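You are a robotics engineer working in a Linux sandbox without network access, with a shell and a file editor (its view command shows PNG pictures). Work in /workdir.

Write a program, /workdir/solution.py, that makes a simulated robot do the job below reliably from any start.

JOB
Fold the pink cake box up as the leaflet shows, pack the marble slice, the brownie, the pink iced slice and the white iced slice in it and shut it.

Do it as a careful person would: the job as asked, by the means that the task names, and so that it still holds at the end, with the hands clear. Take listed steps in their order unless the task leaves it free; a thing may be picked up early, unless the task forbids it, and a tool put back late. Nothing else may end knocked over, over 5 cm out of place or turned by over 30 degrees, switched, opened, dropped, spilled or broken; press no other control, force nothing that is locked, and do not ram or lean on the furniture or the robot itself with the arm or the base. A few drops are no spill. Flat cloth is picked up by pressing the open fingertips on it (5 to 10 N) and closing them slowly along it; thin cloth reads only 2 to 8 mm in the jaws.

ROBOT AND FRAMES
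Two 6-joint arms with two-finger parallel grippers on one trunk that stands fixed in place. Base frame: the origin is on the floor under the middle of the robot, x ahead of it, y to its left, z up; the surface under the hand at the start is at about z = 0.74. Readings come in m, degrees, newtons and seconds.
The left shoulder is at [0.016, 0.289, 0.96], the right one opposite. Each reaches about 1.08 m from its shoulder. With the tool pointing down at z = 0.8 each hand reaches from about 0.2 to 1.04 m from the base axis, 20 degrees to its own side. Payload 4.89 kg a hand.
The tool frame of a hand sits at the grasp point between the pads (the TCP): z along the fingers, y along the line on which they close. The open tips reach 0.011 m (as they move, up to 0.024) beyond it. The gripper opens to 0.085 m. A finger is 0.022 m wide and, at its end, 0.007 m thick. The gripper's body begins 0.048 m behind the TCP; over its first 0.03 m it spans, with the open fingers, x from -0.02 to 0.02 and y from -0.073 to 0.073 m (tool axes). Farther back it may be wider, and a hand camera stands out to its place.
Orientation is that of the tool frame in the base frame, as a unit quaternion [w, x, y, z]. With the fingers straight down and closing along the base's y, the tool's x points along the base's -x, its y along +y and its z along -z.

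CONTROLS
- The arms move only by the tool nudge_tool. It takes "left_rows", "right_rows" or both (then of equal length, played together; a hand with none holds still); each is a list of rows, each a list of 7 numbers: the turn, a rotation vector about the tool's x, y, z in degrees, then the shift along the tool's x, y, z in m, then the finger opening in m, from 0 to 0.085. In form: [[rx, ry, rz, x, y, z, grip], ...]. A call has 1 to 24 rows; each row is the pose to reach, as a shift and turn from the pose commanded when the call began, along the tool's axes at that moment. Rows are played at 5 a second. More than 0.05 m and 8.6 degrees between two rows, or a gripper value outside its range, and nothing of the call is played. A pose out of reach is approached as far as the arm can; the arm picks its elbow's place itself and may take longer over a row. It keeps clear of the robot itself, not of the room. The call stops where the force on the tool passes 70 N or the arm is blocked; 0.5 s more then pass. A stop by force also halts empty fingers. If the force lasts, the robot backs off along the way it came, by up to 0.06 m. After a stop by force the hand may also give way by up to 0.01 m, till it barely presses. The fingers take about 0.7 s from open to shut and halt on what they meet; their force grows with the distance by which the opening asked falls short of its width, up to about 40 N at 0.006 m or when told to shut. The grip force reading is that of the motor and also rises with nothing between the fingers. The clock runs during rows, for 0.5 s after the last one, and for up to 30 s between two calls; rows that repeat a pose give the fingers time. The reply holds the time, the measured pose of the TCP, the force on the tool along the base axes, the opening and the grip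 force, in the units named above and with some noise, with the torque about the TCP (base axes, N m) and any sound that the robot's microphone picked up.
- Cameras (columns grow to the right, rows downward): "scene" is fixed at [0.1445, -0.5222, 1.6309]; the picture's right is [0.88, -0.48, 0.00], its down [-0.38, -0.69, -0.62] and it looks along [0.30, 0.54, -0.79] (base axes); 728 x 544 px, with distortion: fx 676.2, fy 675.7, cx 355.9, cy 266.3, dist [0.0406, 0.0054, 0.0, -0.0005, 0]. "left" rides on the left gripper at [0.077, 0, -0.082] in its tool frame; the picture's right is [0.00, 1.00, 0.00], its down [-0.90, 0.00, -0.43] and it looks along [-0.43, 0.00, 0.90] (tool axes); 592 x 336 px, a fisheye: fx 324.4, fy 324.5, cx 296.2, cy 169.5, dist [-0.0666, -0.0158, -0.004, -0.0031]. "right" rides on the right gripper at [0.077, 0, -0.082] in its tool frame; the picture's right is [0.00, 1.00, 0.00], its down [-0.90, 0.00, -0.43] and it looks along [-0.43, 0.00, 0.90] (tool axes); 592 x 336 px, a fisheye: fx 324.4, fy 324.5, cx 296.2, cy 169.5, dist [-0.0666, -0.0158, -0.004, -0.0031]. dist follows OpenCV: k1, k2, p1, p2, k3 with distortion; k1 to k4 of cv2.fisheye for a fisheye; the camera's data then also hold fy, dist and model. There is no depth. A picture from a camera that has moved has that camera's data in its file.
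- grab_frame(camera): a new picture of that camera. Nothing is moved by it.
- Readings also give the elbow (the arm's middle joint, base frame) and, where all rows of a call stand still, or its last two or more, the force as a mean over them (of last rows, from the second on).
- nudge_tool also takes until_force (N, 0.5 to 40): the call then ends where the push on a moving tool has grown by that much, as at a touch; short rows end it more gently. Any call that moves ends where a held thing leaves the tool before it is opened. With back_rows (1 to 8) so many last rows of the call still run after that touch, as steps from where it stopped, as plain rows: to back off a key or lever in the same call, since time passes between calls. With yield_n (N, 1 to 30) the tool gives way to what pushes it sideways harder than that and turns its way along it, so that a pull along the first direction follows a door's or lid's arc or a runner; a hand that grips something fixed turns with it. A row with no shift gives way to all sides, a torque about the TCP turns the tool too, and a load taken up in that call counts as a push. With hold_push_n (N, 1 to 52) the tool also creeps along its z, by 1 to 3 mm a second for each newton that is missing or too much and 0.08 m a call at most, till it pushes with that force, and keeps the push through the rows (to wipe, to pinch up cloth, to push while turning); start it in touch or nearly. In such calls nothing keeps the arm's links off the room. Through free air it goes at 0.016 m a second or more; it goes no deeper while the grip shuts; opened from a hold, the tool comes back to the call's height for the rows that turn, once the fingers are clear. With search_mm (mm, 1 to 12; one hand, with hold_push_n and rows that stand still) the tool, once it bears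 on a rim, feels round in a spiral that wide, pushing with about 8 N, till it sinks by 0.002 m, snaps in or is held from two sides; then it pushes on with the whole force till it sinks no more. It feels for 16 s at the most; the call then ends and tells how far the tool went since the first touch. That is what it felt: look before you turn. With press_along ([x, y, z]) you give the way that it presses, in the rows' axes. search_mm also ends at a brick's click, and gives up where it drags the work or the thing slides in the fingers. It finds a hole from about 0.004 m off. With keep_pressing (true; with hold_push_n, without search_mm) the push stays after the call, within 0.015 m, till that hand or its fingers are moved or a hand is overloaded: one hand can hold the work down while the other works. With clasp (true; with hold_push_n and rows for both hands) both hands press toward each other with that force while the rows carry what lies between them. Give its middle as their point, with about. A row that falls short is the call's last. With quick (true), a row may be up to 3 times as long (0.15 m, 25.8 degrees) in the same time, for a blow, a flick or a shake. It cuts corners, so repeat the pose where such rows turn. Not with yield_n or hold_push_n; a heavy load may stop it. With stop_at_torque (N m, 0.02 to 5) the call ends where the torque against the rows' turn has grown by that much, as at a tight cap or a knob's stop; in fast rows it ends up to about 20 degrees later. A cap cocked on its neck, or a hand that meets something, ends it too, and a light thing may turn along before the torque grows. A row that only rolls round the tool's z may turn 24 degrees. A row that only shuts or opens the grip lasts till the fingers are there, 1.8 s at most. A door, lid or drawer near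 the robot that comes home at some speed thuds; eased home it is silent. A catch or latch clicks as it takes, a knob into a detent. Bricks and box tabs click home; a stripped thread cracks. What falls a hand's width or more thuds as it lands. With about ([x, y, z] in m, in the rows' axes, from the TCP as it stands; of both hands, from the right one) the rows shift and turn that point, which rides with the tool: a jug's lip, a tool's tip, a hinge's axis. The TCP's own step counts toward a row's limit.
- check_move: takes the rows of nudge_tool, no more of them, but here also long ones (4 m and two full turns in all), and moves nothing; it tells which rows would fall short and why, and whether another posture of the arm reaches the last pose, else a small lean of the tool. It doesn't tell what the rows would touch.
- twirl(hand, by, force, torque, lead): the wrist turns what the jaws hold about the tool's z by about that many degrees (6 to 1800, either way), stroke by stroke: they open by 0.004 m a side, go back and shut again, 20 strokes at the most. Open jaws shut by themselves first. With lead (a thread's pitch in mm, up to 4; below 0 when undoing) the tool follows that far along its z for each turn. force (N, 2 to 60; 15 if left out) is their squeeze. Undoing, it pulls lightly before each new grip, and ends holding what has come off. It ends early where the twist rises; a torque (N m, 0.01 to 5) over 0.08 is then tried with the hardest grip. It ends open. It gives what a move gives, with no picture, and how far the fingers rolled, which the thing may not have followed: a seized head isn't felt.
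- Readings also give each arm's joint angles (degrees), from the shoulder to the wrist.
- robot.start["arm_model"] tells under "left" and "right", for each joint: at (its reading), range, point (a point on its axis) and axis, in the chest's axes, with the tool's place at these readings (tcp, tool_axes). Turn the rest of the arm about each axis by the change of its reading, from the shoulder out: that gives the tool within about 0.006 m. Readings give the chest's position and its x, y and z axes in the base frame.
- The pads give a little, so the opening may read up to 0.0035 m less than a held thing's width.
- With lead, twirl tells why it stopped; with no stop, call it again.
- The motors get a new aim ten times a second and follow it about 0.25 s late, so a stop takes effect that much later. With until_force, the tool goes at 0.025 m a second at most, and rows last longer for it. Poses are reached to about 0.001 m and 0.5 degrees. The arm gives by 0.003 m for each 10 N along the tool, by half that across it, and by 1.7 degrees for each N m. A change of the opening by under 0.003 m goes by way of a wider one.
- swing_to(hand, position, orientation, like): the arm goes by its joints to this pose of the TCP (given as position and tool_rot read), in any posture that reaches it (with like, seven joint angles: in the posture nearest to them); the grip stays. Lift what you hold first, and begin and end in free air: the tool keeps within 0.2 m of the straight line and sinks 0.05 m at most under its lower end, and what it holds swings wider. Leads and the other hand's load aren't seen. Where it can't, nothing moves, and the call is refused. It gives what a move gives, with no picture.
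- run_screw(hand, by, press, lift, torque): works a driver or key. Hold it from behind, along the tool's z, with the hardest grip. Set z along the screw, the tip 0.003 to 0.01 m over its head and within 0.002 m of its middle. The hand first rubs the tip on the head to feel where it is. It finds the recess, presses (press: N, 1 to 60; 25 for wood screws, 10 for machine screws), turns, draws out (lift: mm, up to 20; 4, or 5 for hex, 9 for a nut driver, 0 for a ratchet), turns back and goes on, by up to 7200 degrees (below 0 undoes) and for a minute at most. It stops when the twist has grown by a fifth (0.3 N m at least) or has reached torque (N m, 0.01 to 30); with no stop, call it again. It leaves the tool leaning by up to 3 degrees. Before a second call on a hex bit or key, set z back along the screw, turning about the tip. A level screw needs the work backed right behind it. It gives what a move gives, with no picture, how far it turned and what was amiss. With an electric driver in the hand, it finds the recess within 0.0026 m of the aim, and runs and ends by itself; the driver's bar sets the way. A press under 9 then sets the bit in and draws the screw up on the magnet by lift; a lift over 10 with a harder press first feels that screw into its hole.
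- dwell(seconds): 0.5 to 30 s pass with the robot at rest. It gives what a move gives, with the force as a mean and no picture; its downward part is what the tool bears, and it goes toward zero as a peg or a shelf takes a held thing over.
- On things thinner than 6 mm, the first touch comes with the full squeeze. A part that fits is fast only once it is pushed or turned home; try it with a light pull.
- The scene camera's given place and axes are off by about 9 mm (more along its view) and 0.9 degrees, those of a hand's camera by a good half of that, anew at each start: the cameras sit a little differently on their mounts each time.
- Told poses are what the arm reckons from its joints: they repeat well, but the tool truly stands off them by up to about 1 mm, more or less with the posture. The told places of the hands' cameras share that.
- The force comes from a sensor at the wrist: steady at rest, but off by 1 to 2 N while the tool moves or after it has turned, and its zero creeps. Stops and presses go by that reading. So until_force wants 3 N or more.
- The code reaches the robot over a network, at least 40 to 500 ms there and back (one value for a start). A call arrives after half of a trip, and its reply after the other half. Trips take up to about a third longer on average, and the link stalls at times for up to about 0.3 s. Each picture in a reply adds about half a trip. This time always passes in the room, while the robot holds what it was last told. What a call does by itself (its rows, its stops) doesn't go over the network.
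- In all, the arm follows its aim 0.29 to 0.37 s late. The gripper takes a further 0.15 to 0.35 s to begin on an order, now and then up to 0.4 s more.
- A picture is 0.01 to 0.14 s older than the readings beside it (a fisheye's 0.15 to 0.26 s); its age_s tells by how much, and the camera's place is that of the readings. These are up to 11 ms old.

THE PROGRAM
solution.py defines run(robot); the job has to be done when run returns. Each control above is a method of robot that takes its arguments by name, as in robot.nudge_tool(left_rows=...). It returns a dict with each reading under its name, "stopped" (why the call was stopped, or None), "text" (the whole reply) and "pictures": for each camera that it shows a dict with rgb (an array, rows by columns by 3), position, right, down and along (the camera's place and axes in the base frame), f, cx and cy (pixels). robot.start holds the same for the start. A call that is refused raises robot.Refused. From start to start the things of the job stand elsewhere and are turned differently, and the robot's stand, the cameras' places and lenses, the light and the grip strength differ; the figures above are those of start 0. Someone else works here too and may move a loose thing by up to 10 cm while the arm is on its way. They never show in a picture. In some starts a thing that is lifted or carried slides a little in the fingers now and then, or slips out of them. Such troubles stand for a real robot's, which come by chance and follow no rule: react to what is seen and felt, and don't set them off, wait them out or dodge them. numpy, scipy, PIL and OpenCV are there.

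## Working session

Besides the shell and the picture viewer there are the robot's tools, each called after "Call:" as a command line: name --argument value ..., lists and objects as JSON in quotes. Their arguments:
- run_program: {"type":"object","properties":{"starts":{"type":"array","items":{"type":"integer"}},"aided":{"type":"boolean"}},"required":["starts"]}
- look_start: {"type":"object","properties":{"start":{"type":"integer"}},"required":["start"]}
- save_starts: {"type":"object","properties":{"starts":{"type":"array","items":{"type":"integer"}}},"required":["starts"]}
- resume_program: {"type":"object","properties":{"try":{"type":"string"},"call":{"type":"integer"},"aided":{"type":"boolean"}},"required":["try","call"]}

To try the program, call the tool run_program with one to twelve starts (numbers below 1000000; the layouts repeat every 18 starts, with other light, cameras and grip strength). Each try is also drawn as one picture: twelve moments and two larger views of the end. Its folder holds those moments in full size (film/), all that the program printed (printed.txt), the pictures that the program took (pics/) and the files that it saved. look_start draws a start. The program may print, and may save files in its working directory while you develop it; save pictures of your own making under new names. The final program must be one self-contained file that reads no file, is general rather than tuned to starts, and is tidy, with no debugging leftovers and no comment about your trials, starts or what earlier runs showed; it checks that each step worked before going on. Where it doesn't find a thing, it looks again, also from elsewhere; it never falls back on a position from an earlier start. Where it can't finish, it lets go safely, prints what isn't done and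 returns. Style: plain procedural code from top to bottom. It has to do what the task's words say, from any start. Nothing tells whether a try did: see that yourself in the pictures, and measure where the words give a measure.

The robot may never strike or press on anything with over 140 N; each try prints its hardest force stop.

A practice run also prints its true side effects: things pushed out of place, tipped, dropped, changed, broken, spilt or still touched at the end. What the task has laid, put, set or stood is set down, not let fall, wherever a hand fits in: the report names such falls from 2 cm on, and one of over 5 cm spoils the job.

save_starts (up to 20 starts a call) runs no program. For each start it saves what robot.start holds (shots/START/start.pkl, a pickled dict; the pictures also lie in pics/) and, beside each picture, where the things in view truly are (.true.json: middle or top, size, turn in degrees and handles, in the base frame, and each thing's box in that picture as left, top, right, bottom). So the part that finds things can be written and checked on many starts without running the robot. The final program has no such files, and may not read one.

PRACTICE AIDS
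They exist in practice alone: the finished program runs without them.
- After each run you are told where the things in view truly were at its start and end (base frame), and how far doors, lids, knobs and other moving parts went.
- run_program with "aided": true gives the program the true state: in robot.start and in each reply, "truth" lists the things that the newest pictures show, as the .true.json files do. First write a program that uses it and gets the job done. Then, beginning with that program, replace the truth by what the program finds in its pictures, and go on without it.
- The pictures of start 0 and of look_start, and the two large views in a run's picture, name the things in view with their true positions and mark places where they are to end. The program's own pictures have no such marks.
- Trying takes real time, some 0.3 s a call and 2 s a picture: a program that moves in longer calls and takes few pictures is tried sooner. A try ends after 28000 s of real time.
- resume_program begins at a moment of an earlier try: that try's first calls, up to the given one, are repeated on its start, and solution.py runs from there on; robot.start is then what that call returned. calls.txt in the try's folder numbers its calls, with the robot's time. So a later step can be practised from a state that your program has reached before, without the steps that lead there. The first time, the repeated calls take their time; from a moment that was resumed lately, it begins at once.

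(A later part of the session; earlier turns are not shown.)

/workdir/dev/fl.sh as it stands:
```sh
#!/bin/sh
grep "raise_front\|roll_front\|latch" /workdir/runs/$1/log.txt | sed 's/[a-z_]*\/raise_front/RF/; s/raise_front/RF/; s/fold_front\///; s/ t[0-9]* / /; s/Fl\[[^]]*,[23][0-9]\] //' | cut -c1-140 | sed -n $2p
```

Call:
resume_program --try "040_start2" --call 106 --aided true

```text
start 2: the program ran to its end; ended at 254 s after 39 calls; force stops 0; side effects: none; picture: runs/045_start2/film.png
truly, at the start (base frame, m): pink cake box middle [0.513, 0.165, 0.741], turned -90.0 degrees; marble slice middle [0.541, -0.116, 0.755], turned -173.0 degrees; pink cake box inside top [0.514, 0.165, 0.742], turned -90.0 degrees; brownie middle [0.458, -0.126, 0.755], turned -173.0 degrees; pink iced slice middle [0.469, -0.225, 0.755], turned -173.0 degrees; white iced slice middle [0.553, -0.216, 0.755], turned -173.0 degrees; pink cake box back wall middle [0.604, 0.165, 0.741], turned to -0.0 degrees (shut 90.0, open 0.0); pink cake box right side middle [0.512, 0.043, 0.741], turned to -0.0 degrees (shut 90.0, open 0.0); pink cake box right back ear middle [0.602, 0.043, 0.741], turned to 0.0 degrees (shut 90.0, open 0.0); pink cake box front wall middle [0.422, 0.166, 0.741], turned to -0.0 degrees (shut 90.0, open 0.0); pink cake box lid middle [0.691, 0.165, 0.741], turned to 0.0 degrees (shut 90.0, open 0.0); pink cake box right front ear middle [0.421, 0.044, 0.741], turned to -0.0 degrees (shut 90.0, open 0.0); pink cake box wall top middle [0.394, 0.166, 0.741], turned to -0.0 degrees (shut 90.0, open 0.0); pink cake box left side middle [0.514, 0.288, 0.741], turned to -0.0 degrees (shut 90.0, open 0.0); pink cake box left back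 ear middle [0.604, 0.287, 0.741], turned to 0.0 degrees (shut 90.0, open 0.0); pink cake box right lid wing middle [0.693, 0.052, 0.741], turned to 0.0 degrees (shut 90.0, open 0.0)
truly, at the end (base frame, m): pink cake box middle [0.528, 0.143, 0.741], turned -95.0 degrees; marble slice middle [0.541, -0.116, 0.755], turned -173.0 degrees; pink cake box inside top [0.529, 0.143, 0.742], turned -95.0 degrees; brownie middle [0.458, -0.126, 0.755], turned -173.0 degrees; pink iced slice middle [0.469, -0.225, 0.755], turned -173.0 degrees; white iced slice middle [0.553, -0.216, 0.755], turned -173.0 degrees; pink cake box wall top middle [0.465, 0.148, 0.794], turned to 75.7 degrees (shut 90.0, open 0.0); pink cake box inner wall middle [0.468, 0.148, 0.769], turned to 103.3 degrees (shut 90.0, open 0.0); pink cake box front wall middle [0.463, 0.148, 0.767], turned to 89.6 degrees (shut 90.0, open 0.0); pink cake box left front ear middle [0.471, 0.215, 0.767], turned to 89.6 degrees (shut 90.0, open 0.0); pink cake box right front ear middle [0.46, 0.081, 0.767], turned to 89.6 degrees (shut 90.0, open 0.0); pink cake box left side middle [0.536, 0.239, 0.767], turned to 89.0 degrees (shut 90.0, open 0.0); pink cake box right side middle [0.52, 0.046, 0.767], turned to 88.9 degrees (shut 90.0, open 0.0); pink cake box left back ear middle [0.596, 0.206, 0.767], turned to 88.8 degrees (shut 90.0, open 0.0); pink cake box right back ear middle [0.584, 0.069, 0.767], turned to 89.6 degrees (shut 90.0, open 0.0); pink cake box back wall middle [0.618, 0.135, 0.741], turned to 0.0 degrees (shut 90.0, open 0.0)
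truly, parts that move: pink cake box back wall turns from 90 (shut) to 0 (open) degrees: -0 at the start, -1.2 to 0.3 on the way, 0 at the end; pink cake box right side turns from 90 (shut) to 0 (open) degrees: -0 at the start, -0 to 89 on the way, 88.9 at the end; pink cake box right back ear turns from 90 (shut) to 0 (open) degrees: 0 at the start, 0 to 89.8 on the way, 89.6 at the end; pink cake box front wall turns from 90 (shut) to 0 (open) degrees: -0 at the start, -0.1 to 90.5 on the way, 89.6 at the end; pink cake box lid turns from 90 (shut) to 0 (open) degrees: 0 at the start, -0.2 to 0 on the way, -0.2 at the end; pink cake box right front ear turns from 90 (shut) to 0 (open) degrees: -0 at the start, -0 to 104 on the way, 89.6 at the end; pink cake box wall top turns from 90 (shut) to 0 (open) degrees: -0 at the start, -0 to 82.2 on the way, 75.7 at the end; pink cake box left side turns from 90 (shut) to 0 (open) degrees: -0 at the start, -0 to 89 on the way, 89 at the end
False
```

```bash
cd /workdir/dev; ./fl.sh 045_start2 8,48
```

```text
120 RF R[-192.3,-27.4,1.8] g49.6 |
121 RF R[-132.6,-28.0,49.7] g49.9 | fw=6 iw=68 wt=14
122 RF R[-139.0,-28.2,25.0] g49.9 | fw=5 iw=54 wt=8
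123 RF R[-117.1,-27.7,57.2] g49.9 | fw=34 iw=53 wt=10
124 RF R[-111.9,0.0,62.8] g49.6 | fw=52 iw=61 lfe=81 ls=82 rfe=81 rs=82 wt=11
125 roll_front R[-84.4,0.5,59.6] g49.9 Fr[-1,-1,3] | fw=71 iw=73 lfe=85 ls=80 rfe=85 rs=80 wt=13
126 roll_front R[-73.5,0.5,56.6] g46.7 Fr[0,0,3] | fw=79 iw=78 lfe=90 rfe=89
127 roll_front R[-63.4,0.5,53.0] g40.0 Fr[0,-1,6] | fw=85 iw=84 lfe=98 ls=83 rfe=97 rs=83
128 roll_front R[-56.8,0.5,50.1] g36.8 Fr[2,-1,7] | fw=90 iw=88 lfe=104 ls=86 rfe=104 rs=86
129 roll_front R[-52.2,0.7,39.8] g32.8 | iw=111 lfe=90 rfe=90
130 roll_front R[-51.2,1.0,32.8] g29.9 Fr[1,0,3] | iw=122
131 roll_front R[-52.1,0.9,27.5] g22.9 Fr[5,1,5] | iw=123 wt=23
132 roll_front R[-55.8,0.9,22.0] g13.6/5N Fr[4,0,2] | iw=126 ls=87 rs=87 wt=39
133 roll_front STOP(row 3 : the held thing left the tool; the commande) R[-59.8,0.7,19.8] g6.1/31N | fw=91 iw=127 ls=88 rs=88 wt=52
134 latch_front L[-62.4,50.5,61.5] g0.0 | box=[5,1,2]/0/t1 bw=-1 iw=126 wt=53
135 latch_front/press_down L[-62.0,50.6,58.3] g0.0 Fl[-4,-1,12] | box=[5,0,1]/0/t0 bw=-0 wt=54
136 latch_front Fl[-4,-1,11] R[-58.3,0.3,20.8] g10.4 | bw=0 iw=123
137 latch_front/press_down L[-62.0,51.1,53.3] g0.0 | box=[6,-3,1]/-3/t0 iw=121 wt=59
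138 latch_front/press_down L[-61.7,51.2,51.6] g0.0 Fl[-12,2,46] Fr[4,-1,0] | iw=100 ls=89 rs=89 wt=81
139 latch_front Fl[-13,0,49] R[-56.9,0.1,21.4] g7.2/31N Fr[9,-1,0] | box=[6,-3,2]/-3/t1 bw=-1 fw=90
140 latch_front Fl[-9,0,46] R[-55.6,0.2,21.9] g30.4 | box=[6,-3,1]/-3/t0 bw=0 fw=91 iw=99 wt=80
141 latch_front Fl[-16,0,49] R[-57.5,1.2,20.4] g7.2/31N Fr[15,1,0] | box=[6,-3,2]/-4/t1 bw=-1 fw=90 wt=81
142 latch_front Fl[-11,0,47] R[-57.6,1.3,21.2] g30.4 | box=[6,-3,1]/-4/t0 bw=0 fw=91 iw=97 wt=82
143 latch_front Fl[-16,1,50] R[-58.5,0.6,19.7] g7.5/31N Fr[16,2,0] | box=[4,-4,2]/-5/t1 bw=-1 fw=90 iw=99
144 latch_front Fl[-11,0,47] R[-58.0,0.8,20.9] g30.4 | box=[5,-4,1]/-4/t0 bw=0 fw=91 iw=97
145 latch_front L[-1.8,171.9,106.3] g0.0 | box=[7,-4,1]/-5/t0 fw=90 iw=103 wt=76
```

```bash
cd /workdir/dev; ls -la; wc -l motion.py vision.py vision2.py look.py fold.py pack.py main.py dbg.py; cat b.sh; cat motion.py
```

```text
total 228
drwxr-xr-x 3 agent agent  4096 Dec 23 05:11 .
drwxr-xr-x 8 agent agent  4096 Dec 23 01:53 ..
-rw-r--r-- 1 agent agent  6181 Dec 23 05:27 _res.py
-rwxr-xr-x 1 agent agent    76 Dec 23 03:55 b.sh
-rw-r--r-- 1 agent agent  1117 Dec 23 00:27 cam.py
-rw-r--r-- 1 agent agent  4770 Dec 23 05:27 dbg.py
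-rw-r--r-- 1 agent agent   725 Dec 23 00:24 e1.py
-rw-r--r-- 1 agent agent  1609 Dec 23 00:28 e2.py
-rw-r--r-- 1 agent agent  1253 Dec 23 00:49 e3.py
-rw-r--r-- 1 agent agent   700 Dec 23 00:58 e4.py
-rwxr-xr-x 1 agent agent   216 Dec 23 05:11 fl.sh
-rw-r--r-- 1 agent agent 13321 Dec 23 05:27 fold.py
-rw-r--r-- 1 agent agent  7745 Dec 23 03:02 fold1.py
-rw-r--r-- 1 agent agent  4665 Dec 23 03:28 fold2.py
-rw-r--r-- 1 agent agent   955 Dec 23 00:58 grip_view.py
-rw-r--r-- 1 agent agent    35 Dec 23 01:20 lay.py
-rw-r--r-- 1 agent agent  2233 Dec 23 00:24 lib0.py
-rw-r--r-- 1 agent agent  3345 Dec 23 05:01 look.py
-rw-r--r-- 1 agent agent   775 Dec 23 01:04 m1.py
-rw-r--r-- 1 agent agent   837 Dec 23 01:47 m2.py
-rw-r--r-- 1 agent agent   825 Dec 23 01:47 m2k.py
-rw-r--r-- 1 agent agent   500 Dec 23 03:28 m3.py
-rw-r--r-- 1 agent agent  1059 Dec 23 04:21 m4.py
-rw-r--r-- 1 agent agent  3660 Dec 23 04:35 main.py
-rwxr-xr-x 1 agent agent    53 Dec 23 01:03 mk.sh
-rw-r--r-- 1 agent agent  7586 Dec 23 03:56 mock.py
-rw-r--r-- 1 agent agent  1559 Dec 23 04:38 mockrun.py
-rw-r--r-- 1 agent agent  8101 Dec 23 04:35 motion.py
drwxr-xr-x 3 agent agent  4096 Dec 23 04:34 old
-rw-r--r-- 1 agent agent  3052 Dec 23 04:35 pack.py
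-rw-r--r-- 1 agent agent   409 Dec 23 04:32 pic.py
-rw-r--r-- 1 agent agent   910 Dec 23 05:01 res.py
-rw-r--r-- 1 agent agent   297 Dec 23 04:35 sub.py
-rw-r--r-- 1 agent agent  1471 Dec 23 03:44 t1.py
-rw-r--r-- 1 agent agent  1525 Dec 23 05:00 t10.py
-rw-r--r-- 1 agent agent  1346 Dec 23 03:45 t2.py
-rw-r--r-- 1 agent agent  1167 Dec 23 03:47 t3.py
-rw-r--r-- 1 agent agent   910 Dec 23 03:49 t4.py
-rw-r--r-- 1 agent agent   986 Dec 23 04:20 t5.py
-rw-r--r-- 1 agent agent  1884 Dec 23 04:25 t6.py
-rw-r--r-- 1 agent agent  1246 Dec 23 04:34 t7.py
-rw-r--r-- 1 agent agent  1796 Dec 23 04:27 t8.py
-rw-r--r-- 1 agent agent  3385 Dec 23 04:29 t9.py
-rw-r--r-- 1 agent agent  9980 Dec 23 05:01 vision.py
-rw-r--r-- 1 agent agent  4571 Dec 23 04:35 vision2.py
  211 motion.py
  179 vision.py
   74 vision2.py
   75 look.py
  262 fold.py
   72 pack.py
  102 main.py
   80 dbg.py
 1055 total
./mk.sh motion.py vision.py vision2.py look.py fold.py pack.py main.py "$@"
import numpy as np
import cv2
from scipy.ndimage import median_filter
from scipy.optimize import least_squares
from scipy.spatial.transform import Rotation

HANDS = ("left", "right")
SIDE = {"left": 1.0, "right": -1.0}
OTHER = {"left": "right", "right": "left"}
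UP = np.array([0.0, 0.0, 1.0])
TABLE = 0.74
CARD = 0.0015
HOLD_FORCE = 30.0
GIVE = np.array([0.00015, 0.00015, 0.0003])
TIP_HALF_WIDTH = 0.011
PAD = 0.0065
OPEN = 0.085

# The blank, in the box's frame.
HALF_DEPTH, HALF_WIDTH, WALL = 0.0645, 0.096, 0.0522
EAR_HINGE, EAR = 0.0625, {"front": 0.0602, "back": 0.0563}
WALL_TOP, INNER_WALL = 0.0045, 0.0522
LID, LID_HALF_WIDTH, WING, FLAP = 0.1223, 0.0925, 0.0445, 0.0448
LID_HINGE = HALF_DEPTH + WALL
FLAP_HINGE = LID_HINGE + LID
FRONT = ("front wall", "wall top", "inner wall")
END = {"front": -1.0, "back": 1.0}
PINKNESS, PINK = np.float32([1, -1.7, 0.7]), 0.17

# For each panel: the angle at which it comes to rest once folded, and the least and the most that will do.
ANGLES = {"side": (82, 74, 100), "front ear": (81, 68, 120), "back ear": (88, 78, 120), "front wall": (90, 82, 98),
          "wing": (94, 89, 112), "flap": (67, 52, 90),
          "back wall": (45, 24, 100)}

SLICES = ("marble slice", "brownie", "pink iced slice", "white iced slice")
SLICE_LENGTH, SLICE_WIDTH, SLICE_HEIGHT = 0.06, 0.034, 0.023
TRAY_FLOOR, TRAY_HALF_LENGTH, TRAY_HALF_WIDTH = TABLE + 0.004, 0.105, 0.095
GRIP_HEIGHT, SLICE_GRIP = 0.009, 0.057

state = {}


class Trouble(Exception):
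    """A step did not work."""


def sin(degrees):
    return np.sin(np.radians(degrees))


def cos(degrees):
    return np.cos(np.radians(degrees))


def turn(axis, degrees):
    axis = np.asarray(axis, float)
    return cv2.Rodrigues(axis / np.linalg.norm(axis) * np.radians(degrees))[0]


def measured(hand):
    reply = state["reply"]
    w, x, y, z = reply[hand + "_tool_rot"]
    return np.array(reply[hand + "_position"], float), Rotation.from_quat([x, y, z, w]).as_matrix()


def begin(robot):
    state.clear()
    state.update(robot=robot, reply=robot.start, aim={}, heard="", box=np.zeros(3), fixed=set())
    state.update(bend=dict.fromkeys(PANELS, 0.0), mount={hand: np.zeros(6) for hand in HANDS})
    for hand in HANDS:
        state["aim"][hand] = measured(hand) + (float(np.clip(robot.start[hand + "_gripper_width"], 0, 0.085)),)


def between(a, b, step=0.045, angle=8.4):
    """Poses from a to b, each at most one row apart."""
    spin = Rotation.from_matrix(a[1].T @ b[1]).as_rotvec()
    count = max(1, int(np.ceil(max(np.linalg.norm(b[0] - a[0]) / step, np.degrees(np.linalg.norm(spin)) / angle) - 1e-6)))
    return [(a[0] + (b[0] - a[0]) * k / count, a[1] @ Rotation.from_rotvec(spin * k / count).as_matrix(), b[2])
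            for k in range(1, count + 1)]


def rows_from(start, poses):
    return [[float(x) for x in (*np.degrees(Rotation.from_matrix(start[1].T @ rot).as_rotvec()),
                                *(start[1].T @ (place - start[0])), grip)] for place, rot, grip in poses]


def unloaded(hand, pose):
    """The pose asked of a hand that has crept on until it pushes."""
    _, rot, grip = pose
    return measured(hand)[0] - rot @ (GIVE * (rot.T @ np.array(state["reply"][hand + "_ft_force"]))), rot, grip


def move(step=0.045, until_force=None, push=None, **ways):
    """Takes one hand or both through their poses. Tells whether they got to the end."""
    paths = {}
    for hand, poses in ways.items():
        paths[hand] = []
        for a, b in zip([state["aim"][hand]] + poses, poses):
            paths[hand] += between(a, b, step)
    count = max(len(path) for path in paths.values())
    options = {name: value for name, value in (("until_force", until_force), ("hold_push_n", push)) if value}
    for first in range(0, count, 24):
        parts = {hand: (path + [path[-1]] * (count - len(path)))[first:first + 24] for hand, path in paths.items()}
        reply = state["robot"].nudge_tool(**{hand + "_rows": rows_from(state["aim"][hand], part)
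                                             for hand, part in parts.items()}, **options)
        state["reply"] = reply
        state["heard"] += reply["text"]
        for hand, part in parts.items():
            state["aim"][hand] = part[-1]
            free = np.linalg.norm(reply[hand + "_ft_force"]) < 4.5
            if push:
                state["aim"][hand] = unloaded(hand, part[-1])
            elif free and np.linalg.norm(measured(hand)[0] - part[-1][0]) > 0.002:
                state["aim"][hand] = (measured(hand)[0], *part[-1][1:])
            if reply["stopped"]:
                start, last = measured(hand), part[-1]
                state["aim"][hand] = (start[0], last[1] if until_force else start[1], last[2])
        if reply["stopped"]:
            return False
    return True


def go(hand, *poses, **options):
    return move(**{hand: list(poses)}, **options)


def wait(seconds):
    state["reply"] = state["robot"].dwell(seconds=seconds)
    state["heard"] += state["reply"]["text"]


def shifted(pose, shift):
    return pose[0] + shift, pose[1], pose[2]


def tip_reach(grip):
    """How far the fingertips stand beyond the TCP at this opening."""
    return np.sqrt(0.05715 ** 2 - (grip / 2 - 0.0055) ** 2) - 0.0329


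def box_axes():
    return turn(UP, state["box"][2])


def in_room(point):
    """From the box's frame (u to the lid, v to the left, z up from the table) to the base frame."""
    return np.array([*state["box"][:2], TABLE]) + box_axes() @ np.asarray(point, float)


def in_box(point):
    return box_axes().T @ (point - in_room((0, 0, 0)))


def tool(hand, tip, yaw=None, lean=(0, 0), grip=0.0):
    """Pose with the fingertips' middle at tip (box frame). At yaw 0 the camera stands toward the box's front; without a
    yaw, toward the hand's own side. lean: degrees by which the wrist is off the vertical toward u and v."""
    rot = turn(UP, -90 * SIDE[hand] if yaw is None else yaw) @ np.diag([-1.0, 1.0, -1.0])
    if np.hypot(*lean) > 0:
        rot = turn((-lean[1], lean[0], 0), np.hypot(*lean)) @ rot
    rot = box_axes() @ rot
    return in_room(tip) - rot[:, 2] * tip_reach(grip), rot, grip


def room_pose(hand, x, y, height, yaw=None, grip=OPEN):
    """Like tool, with the fingers straight down, but in the base frame."""
    yaw = -90 * SIDE[hand] if yaw is None else yaw
    return tool(hand, in_box(np.array([x, y, TABLE + height])), yaw - state["box"][2], grip=grip)


def gripping(pose, grip):
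    return pose[0], pose[1], grip


def raised(pose, height):
    """The pose straight above, with the fingertips at least so high over the table."""
    tip = pose[0][2] + pose[1][2, 2] * tip_reach(pose[2])
    return shifted(pose, UP * max(0.0, TABLE + height - tip))


def way_over(hand, pose, height=0.09):
    """Up, across and down to the pose."""
    return [raised(state["aim"][hand], height), raised(pose, height), pose]


def pressing_pose(hand, spot, yaw=None, lean=(0, 0), gap=0.0):
    """Pose in which the lowest corner of the shut fingertips is gap above the flat card."""
    rot = tool(hand, (0, 0, 0), yaw, lean)[1]
    corner = TIP_HALF_WIDTH * abs(rot[2, 0]) + PAD * abs(rot[2, 1])
    return tool(hand, (*spot, CARD + corner + gap), yaw, lean)


def press(hand, way, force, keep=False):
    """Pushes along way (box frame) until the force is there. Tells whether it came."""
    way, options = box_axes() @ way, {"keep_pressing": True} if keep else {}
    for _ in range(3):
        _, rot, grip = state["aim"][hand]
        reply = state["robot"].nudge_tool(**{hand + "_rows": [[0.0] * 6 + [grip]] * 7}, hold_push_n=force,
                                          press_along=[float(x) for x in rot.T @ way], **options)
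        state["reply"] = reply
        state["heard"] += reply["text"]
        state["aim"][hand] = unloaded(hand, state["aim"][hand])
        if -way @ reply[hand + "_ft_force"] > 0.72 * force:
            return True
    return False


def press_down(hand, force=HOLD_FORCE):
    """Pins the card to the table with a hand that is just above it, and keeps it so."""
    press(hand, -UP, force, keep=True)
```

```bash
cd /workdir/dev; cat fold.py
```

```text
def hold(hand, place, force=HOLD_FORCE):
    """Pins the box to the table at place(), while the other hand watches that the box has not been moved."""
    for _ in range(4):
        pose = place()
        go(hand, *way_over(hand, raised(pose, 0.09), 0.2 if state["bend"]["back wall"] > 15 else 0.09))
        if box_stayed(OTHER[hand]):
            go(hand, shifted(pose, UP * 0.012), pose)
            press_down(hand, force)
            if box_stayed(OTHER[hand]):
                return
        inspect()
    raise Trouble("the box could not be held")


def hold_flat(hand, spot, lean):
    hold(hand, lambda: pressing_pose(hand, spot, None, lean, 0.001))


def on_wall_top(hand, u, lean):
    return shifted(pressing_pose(hand, (u, SIDE[hand] * 0.05), None, lean), UP * (WALL + 0.003))


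def slide_blank(goal):
    """Both hands press on the flat blank and carry it along the table."""
    spots = {"left": (0.185, 0.112), "right": (-0.015, -0.12)}
    move(**{hand: way_over(hand, pressing_pose(hand, spots[hand], gap=0.002), 0.1) for hand in HANDS})
    move(push=14, **{hand: [state["aim"][hand]] * 5 for hand in HANDS})
    start, ways = state["box"], {hand: [] for hand in HANDS}
    steps = int(np.clip((np.hypot(*(goal - start)[:2]) + abs(goal[2] - start[2]) * 0.003) / 0.006, 1, 24))
    for k in range(1, steps + 1):
        state["box"] = start + (goal - start) * k / steps
        for hand in HANDS:
            place, rot, grip = pressing_pose(hand, spots[hand])
            ways[hand].append((np.array([*place[:2], state["aim"][hand][0][2]]), rot, grip))
    move(push=14, **ways)


def peel(hand, hinge, out, length, yaw=None):
    """Raises a flat panel by friction: the fingertip is pushed against its edge and follows the edge's arc."""
    hinge, out = np.array([*hinge, 0.0]), np.array([*out, 0.0])
    lean = -out[:2] * 1.5
    beside = hinge + out * (length + TIP_HALF_WIDTH + 0.005)
    go(hand, *way_over(hand, tool(hand, beside + UP * 0.003, yaw, lean)))
    go(hand, tool(hand, beside - UP * 0.003, yaw, lean), step=0.001, until_force=3.5)
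    go(hand, shifted(state["aim"][hand], -UP * 0.0003))
    press(hand, -out, 10)
    start, radius = state["aim"][hand], length - 0.0035
    go(hand, *[shifted(start, box_axes() @ (out * radius * (cos(a) - 1) + UP * radius * sin(a)))
               for a in (3, 7, 12, 20, 28, 36, 45)])
    clear = hinge + out * (length + TIP_HALF_WIDTH + 0.0085)
    go(hand, tool(hand, clear + UP * 0.032, yaw), tool(hand, clear + UP * 0.004, yaw))


def crease(hand, name, hinge, out, length, angle, seconds, yaw=None):
    """Pushes a panel over to angle with the fingers' narrow side, holds it there and lets it back."""
    def at(a):
        if a <= 90:
            reach, height = length * cos(a), max(0.004, length * sin(a) - 0.012 + 0.005 * a / 90)
        else:
            reach, height = (length - 0.007) * cos(a), (length - 0.007) * sin(a) + 0.002 * sin(a - 90)
        return tool(hand, (*np.array(hinge) + np.array(out) * (reach + TIP_HALF_WIDTH), height), yaw)

    start = max(15, state["bend"][name] - 25)
    if start > 15:
        go(hand, *way_over(hand, at(start)))
    else:
        peel(hand, hinge, out, length, yaw)
    go(hand, *[at(a) for a in np.linspace(start, angle, int((angle - start) / 11) + 2)])
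    wait(seconds)
    go(hand, *[at(a) for a in np.linspace(angle, 70, 5)[1:]], raised(at(60), length + 0.023))


def fold_side(hand, extra):
    s = SIDE[hand]
    hold_flat(OTHER[hand], (0, -s * 0.04), (0, -s * 25))
    crease(hand, hand + " side", (0, s * HALF_WIDTH), (0, s), WALL, 142 + extra, 6)


def fold_ear(hand, end, angle, seconds):
    """Swings an ear in, past its place, and lets it back. end: 1 at the back, -1 at the front. The finger slides up on
    the way, which keeps the ear's tip off the floor."""
    s = SIDE[hand]

    def at(a, height=None):
        height = height or np.interp(a, (30, 105), (0.022, 0.036))
        hinge = np.array([end * EAR_HINGE, s * (HALF_WIDTH + np.interp(a, (90, 150), (0.003, 0.009))), height])
        along, outer = np.array([end * cos(a), -s * sin(a), 0]), np.array([end * sin(a), s * cos(a), 0])
        radius = np.interp(a, (0, 90, 150), (0.048, 0.036, 0.038))
        return tool(hand, hinge + along * radius + outer * (TIP_HALF_WIDTH * abs(cos(a)) + 0.016 * abs(sin(a))))

    go(hand, *way_over(hand, at(-18), 0.08), *[at(a) for a in (*np.linspace(0, 75, 6), *np.linspace(90, angle, 5))])
    wait(seconds)
    go(hand, *[at(a, 0.037) for a in np.linspace(angle, 60, 7)[1:]], raised(at(60, 0.037), 0.08))


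def fold_ears(hand, extra):
    s = SIDE[hand]
    hold_flat(OTHER[hand], (0, -s * 0.04), (0, -s * 25))
    for name, angle, seconds in (("front", 154, 1), ("back", 163, 3)):
        if not in_place(f"{hand} {name} ear"):
            fold_ear(hand, END[name], angle + extra / 2, seconds + extra / 4)
    outside, upright = (tool(hand, (0, s * (HALF_WIDTH + TIP_HALF_WIDTH + gap), 0.036)) for gap in (0.03, 0.002))
    go(hand, *way_over(hand, outside, 0.08), upright, upright, outside)


def way(angle):
    """Direction of a front panel that has been raised by this angle."""
    return np.array([-cos(angle), 0, sin(angle)])


def on_inner_wall(wall, bend, distance):
    return (np.array([-HALF_DEPTH, 0, CARD / 2]) + way(wall) * WALL + way(wall + bend / 2) * WALL_TOP
            + way(wall + bend) * distance + way(wall + bend - 90) * CARD / 2)


def leading_finger(spot, normal, spin, lean, grip=0.05):
    """The right hand's finger that is to go inside stands over spot, with its nearest corner in the plane there."""
    axes = box_axes().T @ tool("right", spot, 180 - spin, (lean, 0))[1]
    stand_off = TIP_HALF_WIDTH * abs(axes[:, 0] @ normal) + PAD / 2 * abs(axes[:, 1] @ normal)
    return tool("right", spot + normal * stand_off + axes[:, 1] * (grip + PAD) / 2, 180 - spin, (lean, 0), grip)


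def on_edge(wall, bend, depth, lean=0):
    return leading_finger(on_inner_wall(wall, bend, INNER_WALL) - way(90 + lean) * depth, way(lean), 0, lean)


def on_face(wall, bend, distance, spin=90, lean=-12, grip=0.05):
    return leading_finger(on_inner_wall(wall, bend, distance), way(wall + bend - 90), spin, lean, grip)


def raise_front():
    """Creases the inner wall, shovels the fingers in under it and pushes near the crease, which raises the front wall."""
    ready = shifted(on_edge(0, 12, 0.01), box_axes() @ way(0) * 0.009)
    if sum(state["bend"][name] for name in FRONT) < 20:
        peel("right", (-HALF_DEPTH - WALL - WALL_TOP / 2, 0.0), (-1, 0), INNER_WALL + WALL_TOP / 2, 180)
    else:
        go("right", *way_over("right", ready, 0.13))
    go("right", *[ready] * 4)
    go("right", *[on_edge(*a) for a in ((0, 12, 0.01), (1, 20, 0.012), (2, 30, 0.014), (4, 41, 0.015), (7, 53, 0.016),
                                        (10, 65, 0.017), (12, 76, 0.018))], step=0.007)
    go("right", on_edge(8, 64, 0.025, -16), on_edge(8, 56, 0.031, -28))
    go("right", *[on_face(*a) for a in ((18, 60, 0.021, 0, -24), (27, 62, 0.02, 0, -18), (36, 63, 0.02, 0))], step=0.006)
    go("right", *[on_face(*a) for a in ((43, 64, 0.02, 25), (50, 65, 0.02, 55), (57, 67, 0.021))], step=0.006)


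def roll_front():
    """Rolls the inner wall down over the ears and pinches it to the front wall. Tells whether the jaws hold both."""
    go("right", *[on_face(*a) for a in ((63, 70, 0.021), (68, 77, 0.022), (71, 87, 0.025))], step=0.005)
    for wall, bend, distance, lean, grip in ((73, 98, 0.03, -12, 0.046), (75, 108, 0.034, -10, 0.04), (78, 116, 0.035, -8, 0.036),
                                             (85, 124, 0.036, -4, 0.033), (89, 135, 0.036, 0, 0.0295),
                                             (89, 150, 0.036, 0, 0.0225), (89, 165, 0.035, 0, 0.0145)):
        go("right", *[on_face(wall, bend, distance, 90, lean, grip)] * 2)
    go("right", *[tool("right", (-HALF_DEPTH + WALL_TOP / 2, 0, 0.018))] * 4)
    return 0.004 < state["reply"]["right_gripper_width"] < 0.011


def latch_front():
    """The left hand presses on the wall's top while the right pinches and lets go, till the tabs click into their slots."""
    pinch, top = state["aim"]["right"], shifted(on_wall_top("left", -HALF_DEPTH + WALL_TOP / 2, (0, 28)), UP * 0.003)
    go("left", raised(state["aim"]["left"], 0.07), tool("left", (0.02, 0.06, 0.08), None, (10, 25)), shifted(top, UP * 0.015), top)
    press_down("left", 12)
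    go("right", *[gripping(pinch, 0.01)] * 3)
    press_down("left", 30)
    press_down("left", 48)
    for _ in range(3):
        go("right", *[pinch] * 3)
        go("right", *[gripping(pinch, 0.03)] * 3)
        if state["heard"].count("click") >= 2:
            break
    go("left", raised(state["aim"]["left"], 0.08), tool("left", (0, 0.17, 0.11)))


def fold_front():
    """Tells whether the front wall was heard to lock."""
    state["heard"] = ""
    hold_flat("left", (0.042, 0), (32, 0))
    if state["bend"]["front wall"] < 65:
        raise_front()
    else:
        go("right", *way_over("right", on_face(63, 60, 0.022), 0.13))
    if roll_front():
        latch_front()
    else:
        go("right", *[gripping(state["aim"]["right"], 0.05)] * 3)
        go("right", raised(state["aim"]["right"], 0.12))
    return "click" in state["heard"]


def fold_wing(hand, extra):
    s = SIDE[hand]
    hold_flat(OTHER[hand], (0.165, -s * 0.035), (0, -s * 25))
    crease(hand, hand + " wing", (0.196, s * LID_HALF_WIDTH), (0, s), WING, 162 + extra / 2, 5 + extra / 2)


def fold_flap(extra):
    """The flap is creased only lightly: its spring against the front wall keeps the lid shut."""
    hold_flat("right", (0.165, -0.035), (0, -25))
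    crease("left", "flap", (FLAP_HINGE, 0.03), (1, 0), FLAP, 124 + extra, 2, 0)


def raise_back(extra):
    """Takes a wing and swings the back wall up by it: with the left hand if the box is far out, else with the right."""
    def swung(pose, degrees):
        pivot, rot = in_room((HALF_DEPTH, 0, CARD / 2)), turn(box_axes()[:, 1], -degrees)
        return pivot + rot @ (pose[0] - pivot), rot @ pose[1], pose[2]

    hand = "left" if state["box"][0] > 0.465 else "right"
    s, wing, start = SIDE[hand], state["bend"][hand + " wing"], state["bend"]["back wall"]
    hold(OTHER[hand], lambda: on_wall_top(OTHER[hand], -HALF_DEPTH + WALL_TOP / 2 - 0.002, (-4, -s * 22)))
    rot = box_axes() @ turn((1, 0, 0), s * (wing - 90)) @ turn((0, 1, 0), 26) @ np.diag([-1.0, 1.0, -1.0])
    spot = (0.183, s * (LID_HALF_WIDTH + 0.02 * cos(wing)), CARD / 2 + 0.02 * sin(wing))
    pinch = (in_room(spot) - rot[:, 2] * tip_reach(0), rot, 0.0)
    arc = [swung(pinch, a) for a in np.linspace(start, 90, 13)]
    ready, last = gripping(arc[0], 0.026), gripping(arc[7], 0.026)
    go(hand, *way_over(hand, shifted(ready, -ready[1][:, 2] * 0.045)), ready, *[arc[0]] * 4)
    go(hand, *arc[1:])
    wait(5 + extra)
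    go(hand, *arc[11:6:-1], *[last] * 4)
    go(hand, shifted(last, -last[1][:, 2] * 0.05))


def shut_lid(extra):
    """The right hand pins the front wall. The left pushes the lid up from behind, hooks the flap in with one finger while
    the other bears on the lid, and presses the lid home."""
    def rising(slope):
        return way(180 - slope)

    def corner(back, lid):
        return np.array([HALF_DEPTH, 0.03, CARD / 2]) + rising(back) * WALL + rising(back + lid) * LID

    def behind(back):
        return tool("left", corner(back, 0) + (TIP_HALF_WIDTH + 0.001, 0, -0.012), 0)

    def on_lid(back, lid, distance, lean, spin=90, grip=0.0):
        """The rear fingertip's foremost edge touches the lid so far below the flap's crease."""
        normal = rising(back + lid - 90)
        spot = corner(back, lid) - rising(back + lid) * distance + normal * CARD / 2
        if grip:
            return tool("left", spot + rising(180 - lean) * grip / 2, None, (lean, 0), grip)
        edge, tilt = TIP_HALF_WIDTH * cos(spin) + PAD * sin(spin), 180 - back - lid - lean
        return tool("left", spot + (normal * abs(sin(tilt)) - rising(back + lid) * cos(tilt)) * edge, -spin, (lean, 0))

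    def tucking(back, lid, flap, grip=0.048, distance=0.024):
        rear = np.sqrt(grip ** 2 - (distance * sin(flap)) ** 2) - distance * cos(flap)
        return on_lid(back, lid, rear, 180 - back - lid - np.degrees(np.arcsin(distance * sin(flap) / grip)), 90, grip)

    hold("right", lambda: tool("right", (-HALF_DEPTH - 0.0055, -0.045, WALL + CARD + 0.002), 0, (-22, -12)), 20)
    start = min(state["bend"]["back wall"], 60) - 12
    go("left", *way_over("left", behind(start), 0.22))
    go("left", *[behind(back) for back in np.linspace(start, 90, 8)])
    go("left", *[on_lid(90, lid, 0.012, lid * 0.8, 0) for lid in (9, 18, 27, 36, 43, 50)])
    go("left", *[on_lid(90, 50, 0.012, 40, spin) for spin in (30, 60, 90)])
    go("left", *[on_lid(90, 50, 0.028, 38, 90, 0.048)] * 3)
    go("left", *[tucking(*a) for a in ((89, 52, 55), (88, 54, 72), (87, 57, 85))], step=0.01)
    go("left", *[tucking(*a) for a in ((86, 61, 96), (86, 65, 102), (86, 70, 102))], step=0.01)
    go("left", tucking(86, 78, 101), step=0.006)
    go("left", *[on_lid(87, 77, 0.046, lean, 90, 0.06) for lean in (-12, -6, 0, 6, 12)])
    go("left", *[on_lid(*a, 0.046, 15, 90, 0.06) for a in ((88, 82), (89, 87), (90, 92))], step=0.004)
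    wait(3)
    go("left", raised(state["aim"]["left"], 0.12))
```

```bash
cd /workdir/dev; cat main.py; cat pack.py; cat dbg.py; cat res.py; cat fl.sh
```

```text
def in_place(name):
    low, high = ANGLES[name.removeprefix("left ").removeprefix("right ")][1:]
    return low <= state["bend"][name] <= high


def fold(names, step, *arguments):
    """Does a folding step and looks whether its panels stand as they should; if not, again with more over-folding."""
    for extra in (0, 8, 16):
        step(*arguments, extra)
        inspect({name: ANGLES[name.removeprefix("left ").removeprefix("right ")][0] for name in names})
        if all(in_place(name) for name in names):
            return
    raise Trouble("the " + " and ".join(name for name in names if not in_place(name)) + " did not stay in place")


def find_things():
    find_blank()
    for x, y in ((0.45, -0.26), (0.45, -0.38), (0.36, -0.2), (0.58, -0.2)):
        view, = look_from(right=[room_pose("right", x, y, 0.28)])
        places = {name: find_slice(view, name, (x, y + 0.05), 0.22, TRAY_FLOOR) for name in SLICES}
        state["slices"] = {name: place for name, place in places.items() if place is not None}
        if len(state["slices"]) >= 3:
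            state["tray"] = np.mean(list(state["slices"].values()), axis=0)[:2]
            return
    raise Trouble("the slices were not found")


def make_room():
    """Slides the blank to lie square, wholly on the table and clear of the leaflet and the tray."""
    views = calibrate()
    turned = next(iter(state["slices"].values()))[2]
    y = max(0.14, state["tray"][1] + TRAY_HALF_LENGTH * abs(sin(turned)) + TRAY_HALF_WIDTH * abs(cos(turned)) + 0.195)
    feet = [foot for foot in (find_leaflet(view, y) for view in views) if foot]
    if not feet:
        raise Trouble("the leaflet's foot was not found")
    goal = np.array([np.median(feet) - FLAP_HINGE - FLAP - 0.05, y, 0.0])
    for _ in range(5):
        if (np.abs(state["box"] - goal) < (0.012, 0.015, 4)).all():
            return
        slide_blank(goal)
        inspect()
    raise Trouble("the blank could not be slid clear")


def lock_front():
    """Once the front wall has locked, it holds the sides and the front ears square."""
    held = [*FRONT[1:], *[hand + part for hand in HANDS for part in (" side", " front ear")]]
    for _ in range(4):
        if fold_front():
            state["bend"].update(dict.fromkeys(held, 90.0))
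            state["fixed"] = set(held)
            inspect({"front wall": 90})
            if in_place("front wall"):
                state["bend"]["front wall"] = 90.0
                state["fixed"].add("front wall")
                return
        state["fixed"] = set()
        inspect(dict(zip(FRONT, (30, 20, 35))))
    raise Trouble("the front wall did not lock")


def fold_box():
    for hand in HANDS:
        fold([hand + " side"], fold_side, hand)
    for hand in HANDS:
        fold([hand + " front ear", hand + " back ear"], fold_ears, hand)
    lock_front()
    for hand in HANDS:
        fold([hand + " wing"], fold_wing, hand)
    fold(["flap"], fold_flap)
    fold(["back wall"], raise_back)


def pack_box():
    move(left=[watching("left", 0.14)])
    for name, v in zip(SLICES, (0.0645, 0.0215, -0.0215, -0.0645)):
        pack(name, v)
    inspect()


def shut_box():
    for _ in range(3):
        shut_lid(0)
        inspect({"back wall": 88, "lid": 92, "flap": 87})
        if state["bend"]["back wall"] + state["bend"]["lid"] > 174 and state["bend"]["back wall"] > 82:
            return
    raise Trouble("the lid did not stay shut")


def run(robot):
    begin(robot)
    try:
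        find_things()
        make_room()
        inspect()
        fold_box()
        pack_box()
        shut_box()
    except Trouble as trouble:
        print("Not done:", trouble)


def grasping(place, height, grip=OPEN):
    """The right hand over a slice, to close along its length."""
    return room_pose("right", *place[:2], height, (place[2] + 90) % 180, grip)


def search_slice(name):
    """Looks for a slice where it was seen last, then all round."""
    x, y = state["tray"]
    for ahead, left in ((0, 0), (0, 0.14), (0, -0.14), (0.14, 0), (0, 0.28)):
        view, = look_from(right=way_over("right", room_pose("right", x + ahead, y + left - 0.03, 0.25), 0.2))
        place = find_slice(view, name, (x + ahead, y + left), 0.2, TRAY_FLOOR)
        if place is not None:
            return place
    raise Trouble(f"the {name} was not found")


def pick_slice(name):
    """Hovers over a slice till it is seen between the fingers, then takes it. Tells whether it is held."""
    place = state["slices"].get(name)
    for _ in range(6):
        if place is None:
            place = search_slice(name)
        view, = look_from(right=way_over("right", grasping(place, 0.075), 0.075))
        before, place = place, find_slice(view, name, place, 0.04, TRAY_FLOOR)
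        if place is not None and np.hypot(*(place - before)[:2]) < 0.01 and abs(sin(place[2] - before[2])) < 0.2:
            break
    else:
        raise Trouble(f"the {name} could not be made out from near")
    state["slices"].pop(name, None)
    low = grasping(place, TRAY_FLOOR - TABLE + GRIP_HEIGHT, 0.08)
    go("right", raised(low, 0.04))
    if go("right", low, step=0.006, until_force=6):
        go("right", *[grasping(place, TRAY_FLOOR - TABLE + GRIP_HEIGHT, SLICE_GRIP)] * 4)
    go("right", raised(state["aim"]["right"], 0.058), step=0.015)
    return holds_slice()


def holds_slice():
    return state["reply"]["right_grip_force"] > 4 and SLICE_GRIP < state["reply"]["right_gripper_width"] < SLICE_LENGTH + 0.004


def place_slice(v):
    """Carries the held slice over the wall and sets it down on the box's floor."""
    def over(height, across=v, grip=SLICE_GRIP):
        return tool("right", (0.003, across, height), grip=grip)

    go("right", over(0.058, -0.15), over(0.083, -0.135))
    for _ in range(3):
        if not go("right", over(0.083), step=0.03) or box_stayed("left"):
            break
    if holds_slice():
        go("right", over(CARD + GRIP_HEIGHT + 0.04), step=0.02)
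        go("right", over(CARD + GRIP_HEIGHT - 0.003), step=0.003, until_force=4)
        go("right", *[gripping(state["aim"]["right"], SLICE_LENGTH + 0.005)] * 3)
    go("right", raised(state["aim"]["right"], 0.09), step=0.02)


def lies_in_box(view, name, v):
    place = find_slice(view, name, in_room((0.003, v, 0)), 0.03, TABLE + CARD)
    return place is not None and (np.abs(in_box(np.array([*place[:2], 0]))[:2]) < (0.02, 0.067)).all()


def pack(name, v):
    for _ in range(4):
        if pick_slice(name):
            place_slice(v)
            view, = look_from(right=[tool("right", (0.003, v + 0.03, 0.12), grip=OPEN)])
            if lies_in_box(view, name, v):
                return
    raise Trouble(f"the {name} is not in the box")


import sys, pickle
MOCK = False
TR, CALLS, LOG = {}, [0], []
def ab(n):
    n = n.replace('pink cake box ', '').replace('lid wing', 'wing').replace('lid flap', 'flap')
    return ''.join(w[0] for w in n.split()) if ' ' in n else n
def log(*a):
    if not MOCK:
        with open('log.txt', 'a') as f: f.write(' '.join(str(x) for x in a).replace(', ', ',') + '\n')
def where():
    f, names = sys._getframe(2), []
    while f:
        if f.f_code.co_name not in ('go', 'move', 'g', 'wait', 'run', 'real_run', 'press', 'picture', '<listcomp>', 'look_from', 'fold', 'fold_box', 'pack_box', 'wrapped') and f.f_globals is globals(): names.append(f.f_code.co_name)
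        f = f.f_back
    return '/'.join(names[::-1][-2:])
LAST = {}
def truth_line(r, all_=False):
    s = ''
    for t in sorted(r.get('truth') or [], key=lambda t: t['name']):
        TR[t['name']] = t; n = t['name']
        if 'now' in t: v = '%.0f' % (t['now'] + 0.01)
        elif 'centre' in t and 'leaflet' not in n and 'crock' not in n:
            v = '%s/%.0f/t%.0f' % (np.round(in_box(np.array(t['centre'])) * 1000).astype(int).tolist(), (t['yaw'] + 180 - state['box'][2]) % 180 - 90, t['tilt'])
        else: continue
        key = v if 'now' in t else (tuple(t['centre']), t['yaw'], t['tilt'])
        if LAST.get(n, '0') != key: s += ' %s=%s' % ('box' if n == 'pink cake box' else ab(n), v)
        LAST[n] = key
    return s
class Wrap:
    def __init__(s, robot): s.robot = robot
    def __getattr__(s, k):
        f = getattr(s.robot, k)
        if k not in ('nudge_tool', 'dwell', 'grab_frame'): return f
        def g(**a):
            CALLS[0] += 1; w = where()
            if MOCK: s.robot.tag = w
            r = f(**a)
            if MOCK: return r
            t = '%d %s' % (CALLS[0], w)
            if k == 'grab_frame': t += ' pic ' + a['camera']
            else:
                t += ' t%.0f%s' % (r['clock'], ' STOP(%s)' % r['stopped'][11:90].replace('(right hand)','').replace('(left hand)','')[:50] if r['stopped'] else '')
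                for h in HANDS:
                    F = box_axes().T @ np.array(r[h + '_ft_force'])
                    if h + '_rows' in a:
                        q = r[h + '_tool_rot']; R = Rotation.from_quat([*q[1:], q[0]]).as_matrix(); gw = r[h + '_gripper_width']
                        t += ' %s%s g%.1f' % (h[0].upper(), np.round(in_box(np.array(r[h + '_position']) + R[:, 2] * tip_reach(min(gw, 0.085))) * 1000, 1).tolist(), gw * 1000)
                        if r[h + '_grip_force'] > 3 and gw > 0.002: t += '/%.0fN' % r[h + '_grip_force']
                    if np.abs(F).max() > 2.5: t += ' F%s%s' % (h[0], np.round(F).astype(int).tolist())
                if r['right_grip_force'] > 3 and r['right_gripper_width'] > 0.03:
                    q = r['right_tool_rot']; R = Rotation.from_quat([*q[1:], q[0]]).as_matrix()
                    for T in r.get('truth') or []:
                        d = R.T @ (np.array(T.get('centre', [9, 9, 9])) - r['right_position'])
                        if T['name'] in SLICES and np.linalg.norm(d) < 0.04: t += ' HELD%s' % np.round(d * 1000).astype(int).tolist()
                t += ''.join(' <%s>' % l[:70] for l in r['text'].split('\n') if l and not l.startswith(('clock', 'left', 'right', 'chest', 'truth', 'stops so far', 'stopped')) and 'as was asked' not in l)
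            log(t + ' |' + truth_line(r))
            return r
        return g
def traced(name, after):
    f = globals()[name]
    def wrapped(*a, **k):
        r = f(*a, **k); after(r, *a, **k); return r
    globals()[name] = wrapped
def after_match(r, views, unsure=(), turns=None):
    T = {ab(n): t['now'] for n, t in TR.items() if 'now' in t}
    e = np.round(in_box(np.array(TR['pink cake box']['centre']))[:2] * 1000, 1).tolist() if 'pink cake box' in TR else ''
    log('   MATCH', len(views), r, FITS[-2:], np.round(state['box'], 4).tolist(), 'true at', e, ' '.join('%s=%.0f(%s)' % (ab(n), a, '%.0f' % T[ab(n)] if ab(n) in T else '?') for n, a in state['bend'].items() if abs(a) > 1 or n in unsure) if len(views) > 1 else '')
def after_slice(r, view, name, near, reach, floor):
    T = TR.get(name)
    log('   SLICE', name, reach, None if r is None else np.round(r, 3).tolist(), 'err', np.round(np.r_[(r[:2] - T['centre'][:2]) * 1000, (r[2] - T['yaw']) % 180 - 90], 1).tolist() if T and r is not None else '')
def after_inspect(r, *a):
    if not MOCK:
        pickle.dump({k: v for k, v in state.items() if k not in ('robot', 'reply')}, open('state_%03d.pkl' % CALLS[0], 'wb')); log('   SAVED', CALLS[0])
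FITS = []
traced('fit_box', lambda r, *a: FITS.append(r)); traced('match_box', after_match); traced('find_slice', after_slice); traced('inspect', after_inspect)
real_run = run
def run(robot):
    real_run(Wrap(robot))
"""res.py 'plan' run:call ... builds a solution.py that carries on from saved states (development only)."""
import sys,pickle,base64,os
S={}
for a in sys.argv[2:]:
    run,n=a.split(':'); n=int(n); t=float([l for l in open(f'/workdir/runs/{run}/calls.txt') if l.split()[0]==str(n)][0].split()[1])
    st=pickle.load(open(f'/workdir/runs/{run}/state_{n:03d}.pkl','rb')); st['heard']=''; S[t]=(n,st)
plan='\n'.join('        '+l for l in sys.argv[1].split('\n'))
open('/workdir/dev/_res.py','w').write(f'''
import base64
def run(robot):
    S = pickle.loads(base64.b64decode({base64.b64encode(pickle.dumps(S))!r}))
    n, st = S[min(S, key=lambda t: abs(t - robot.start['clock']))]; CALLS[0] = n
    state.clear(); state.update(st); state['robot'] = Wrap(robot); wait(0.5)
    try:
{plan}
    except Trouble as trouble:
        print('Not done:', trouble)
''')
os.system('cd /workdir/dev; ./b.sh dbg.py _res.py')
#!/bin/sh
grep "raise_front\|roll_front\|latch" /workdir/runs/$1/log.txt | sed 's/[a-z_]*\/raise_front/RF/; s/raise_front/RF/; s/fold_front\///; s/ t[0-9]* / /; s/Fl\[[^]]*,[23][0-9]\] //' | cut -c1-140 | sed -n $2p
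```

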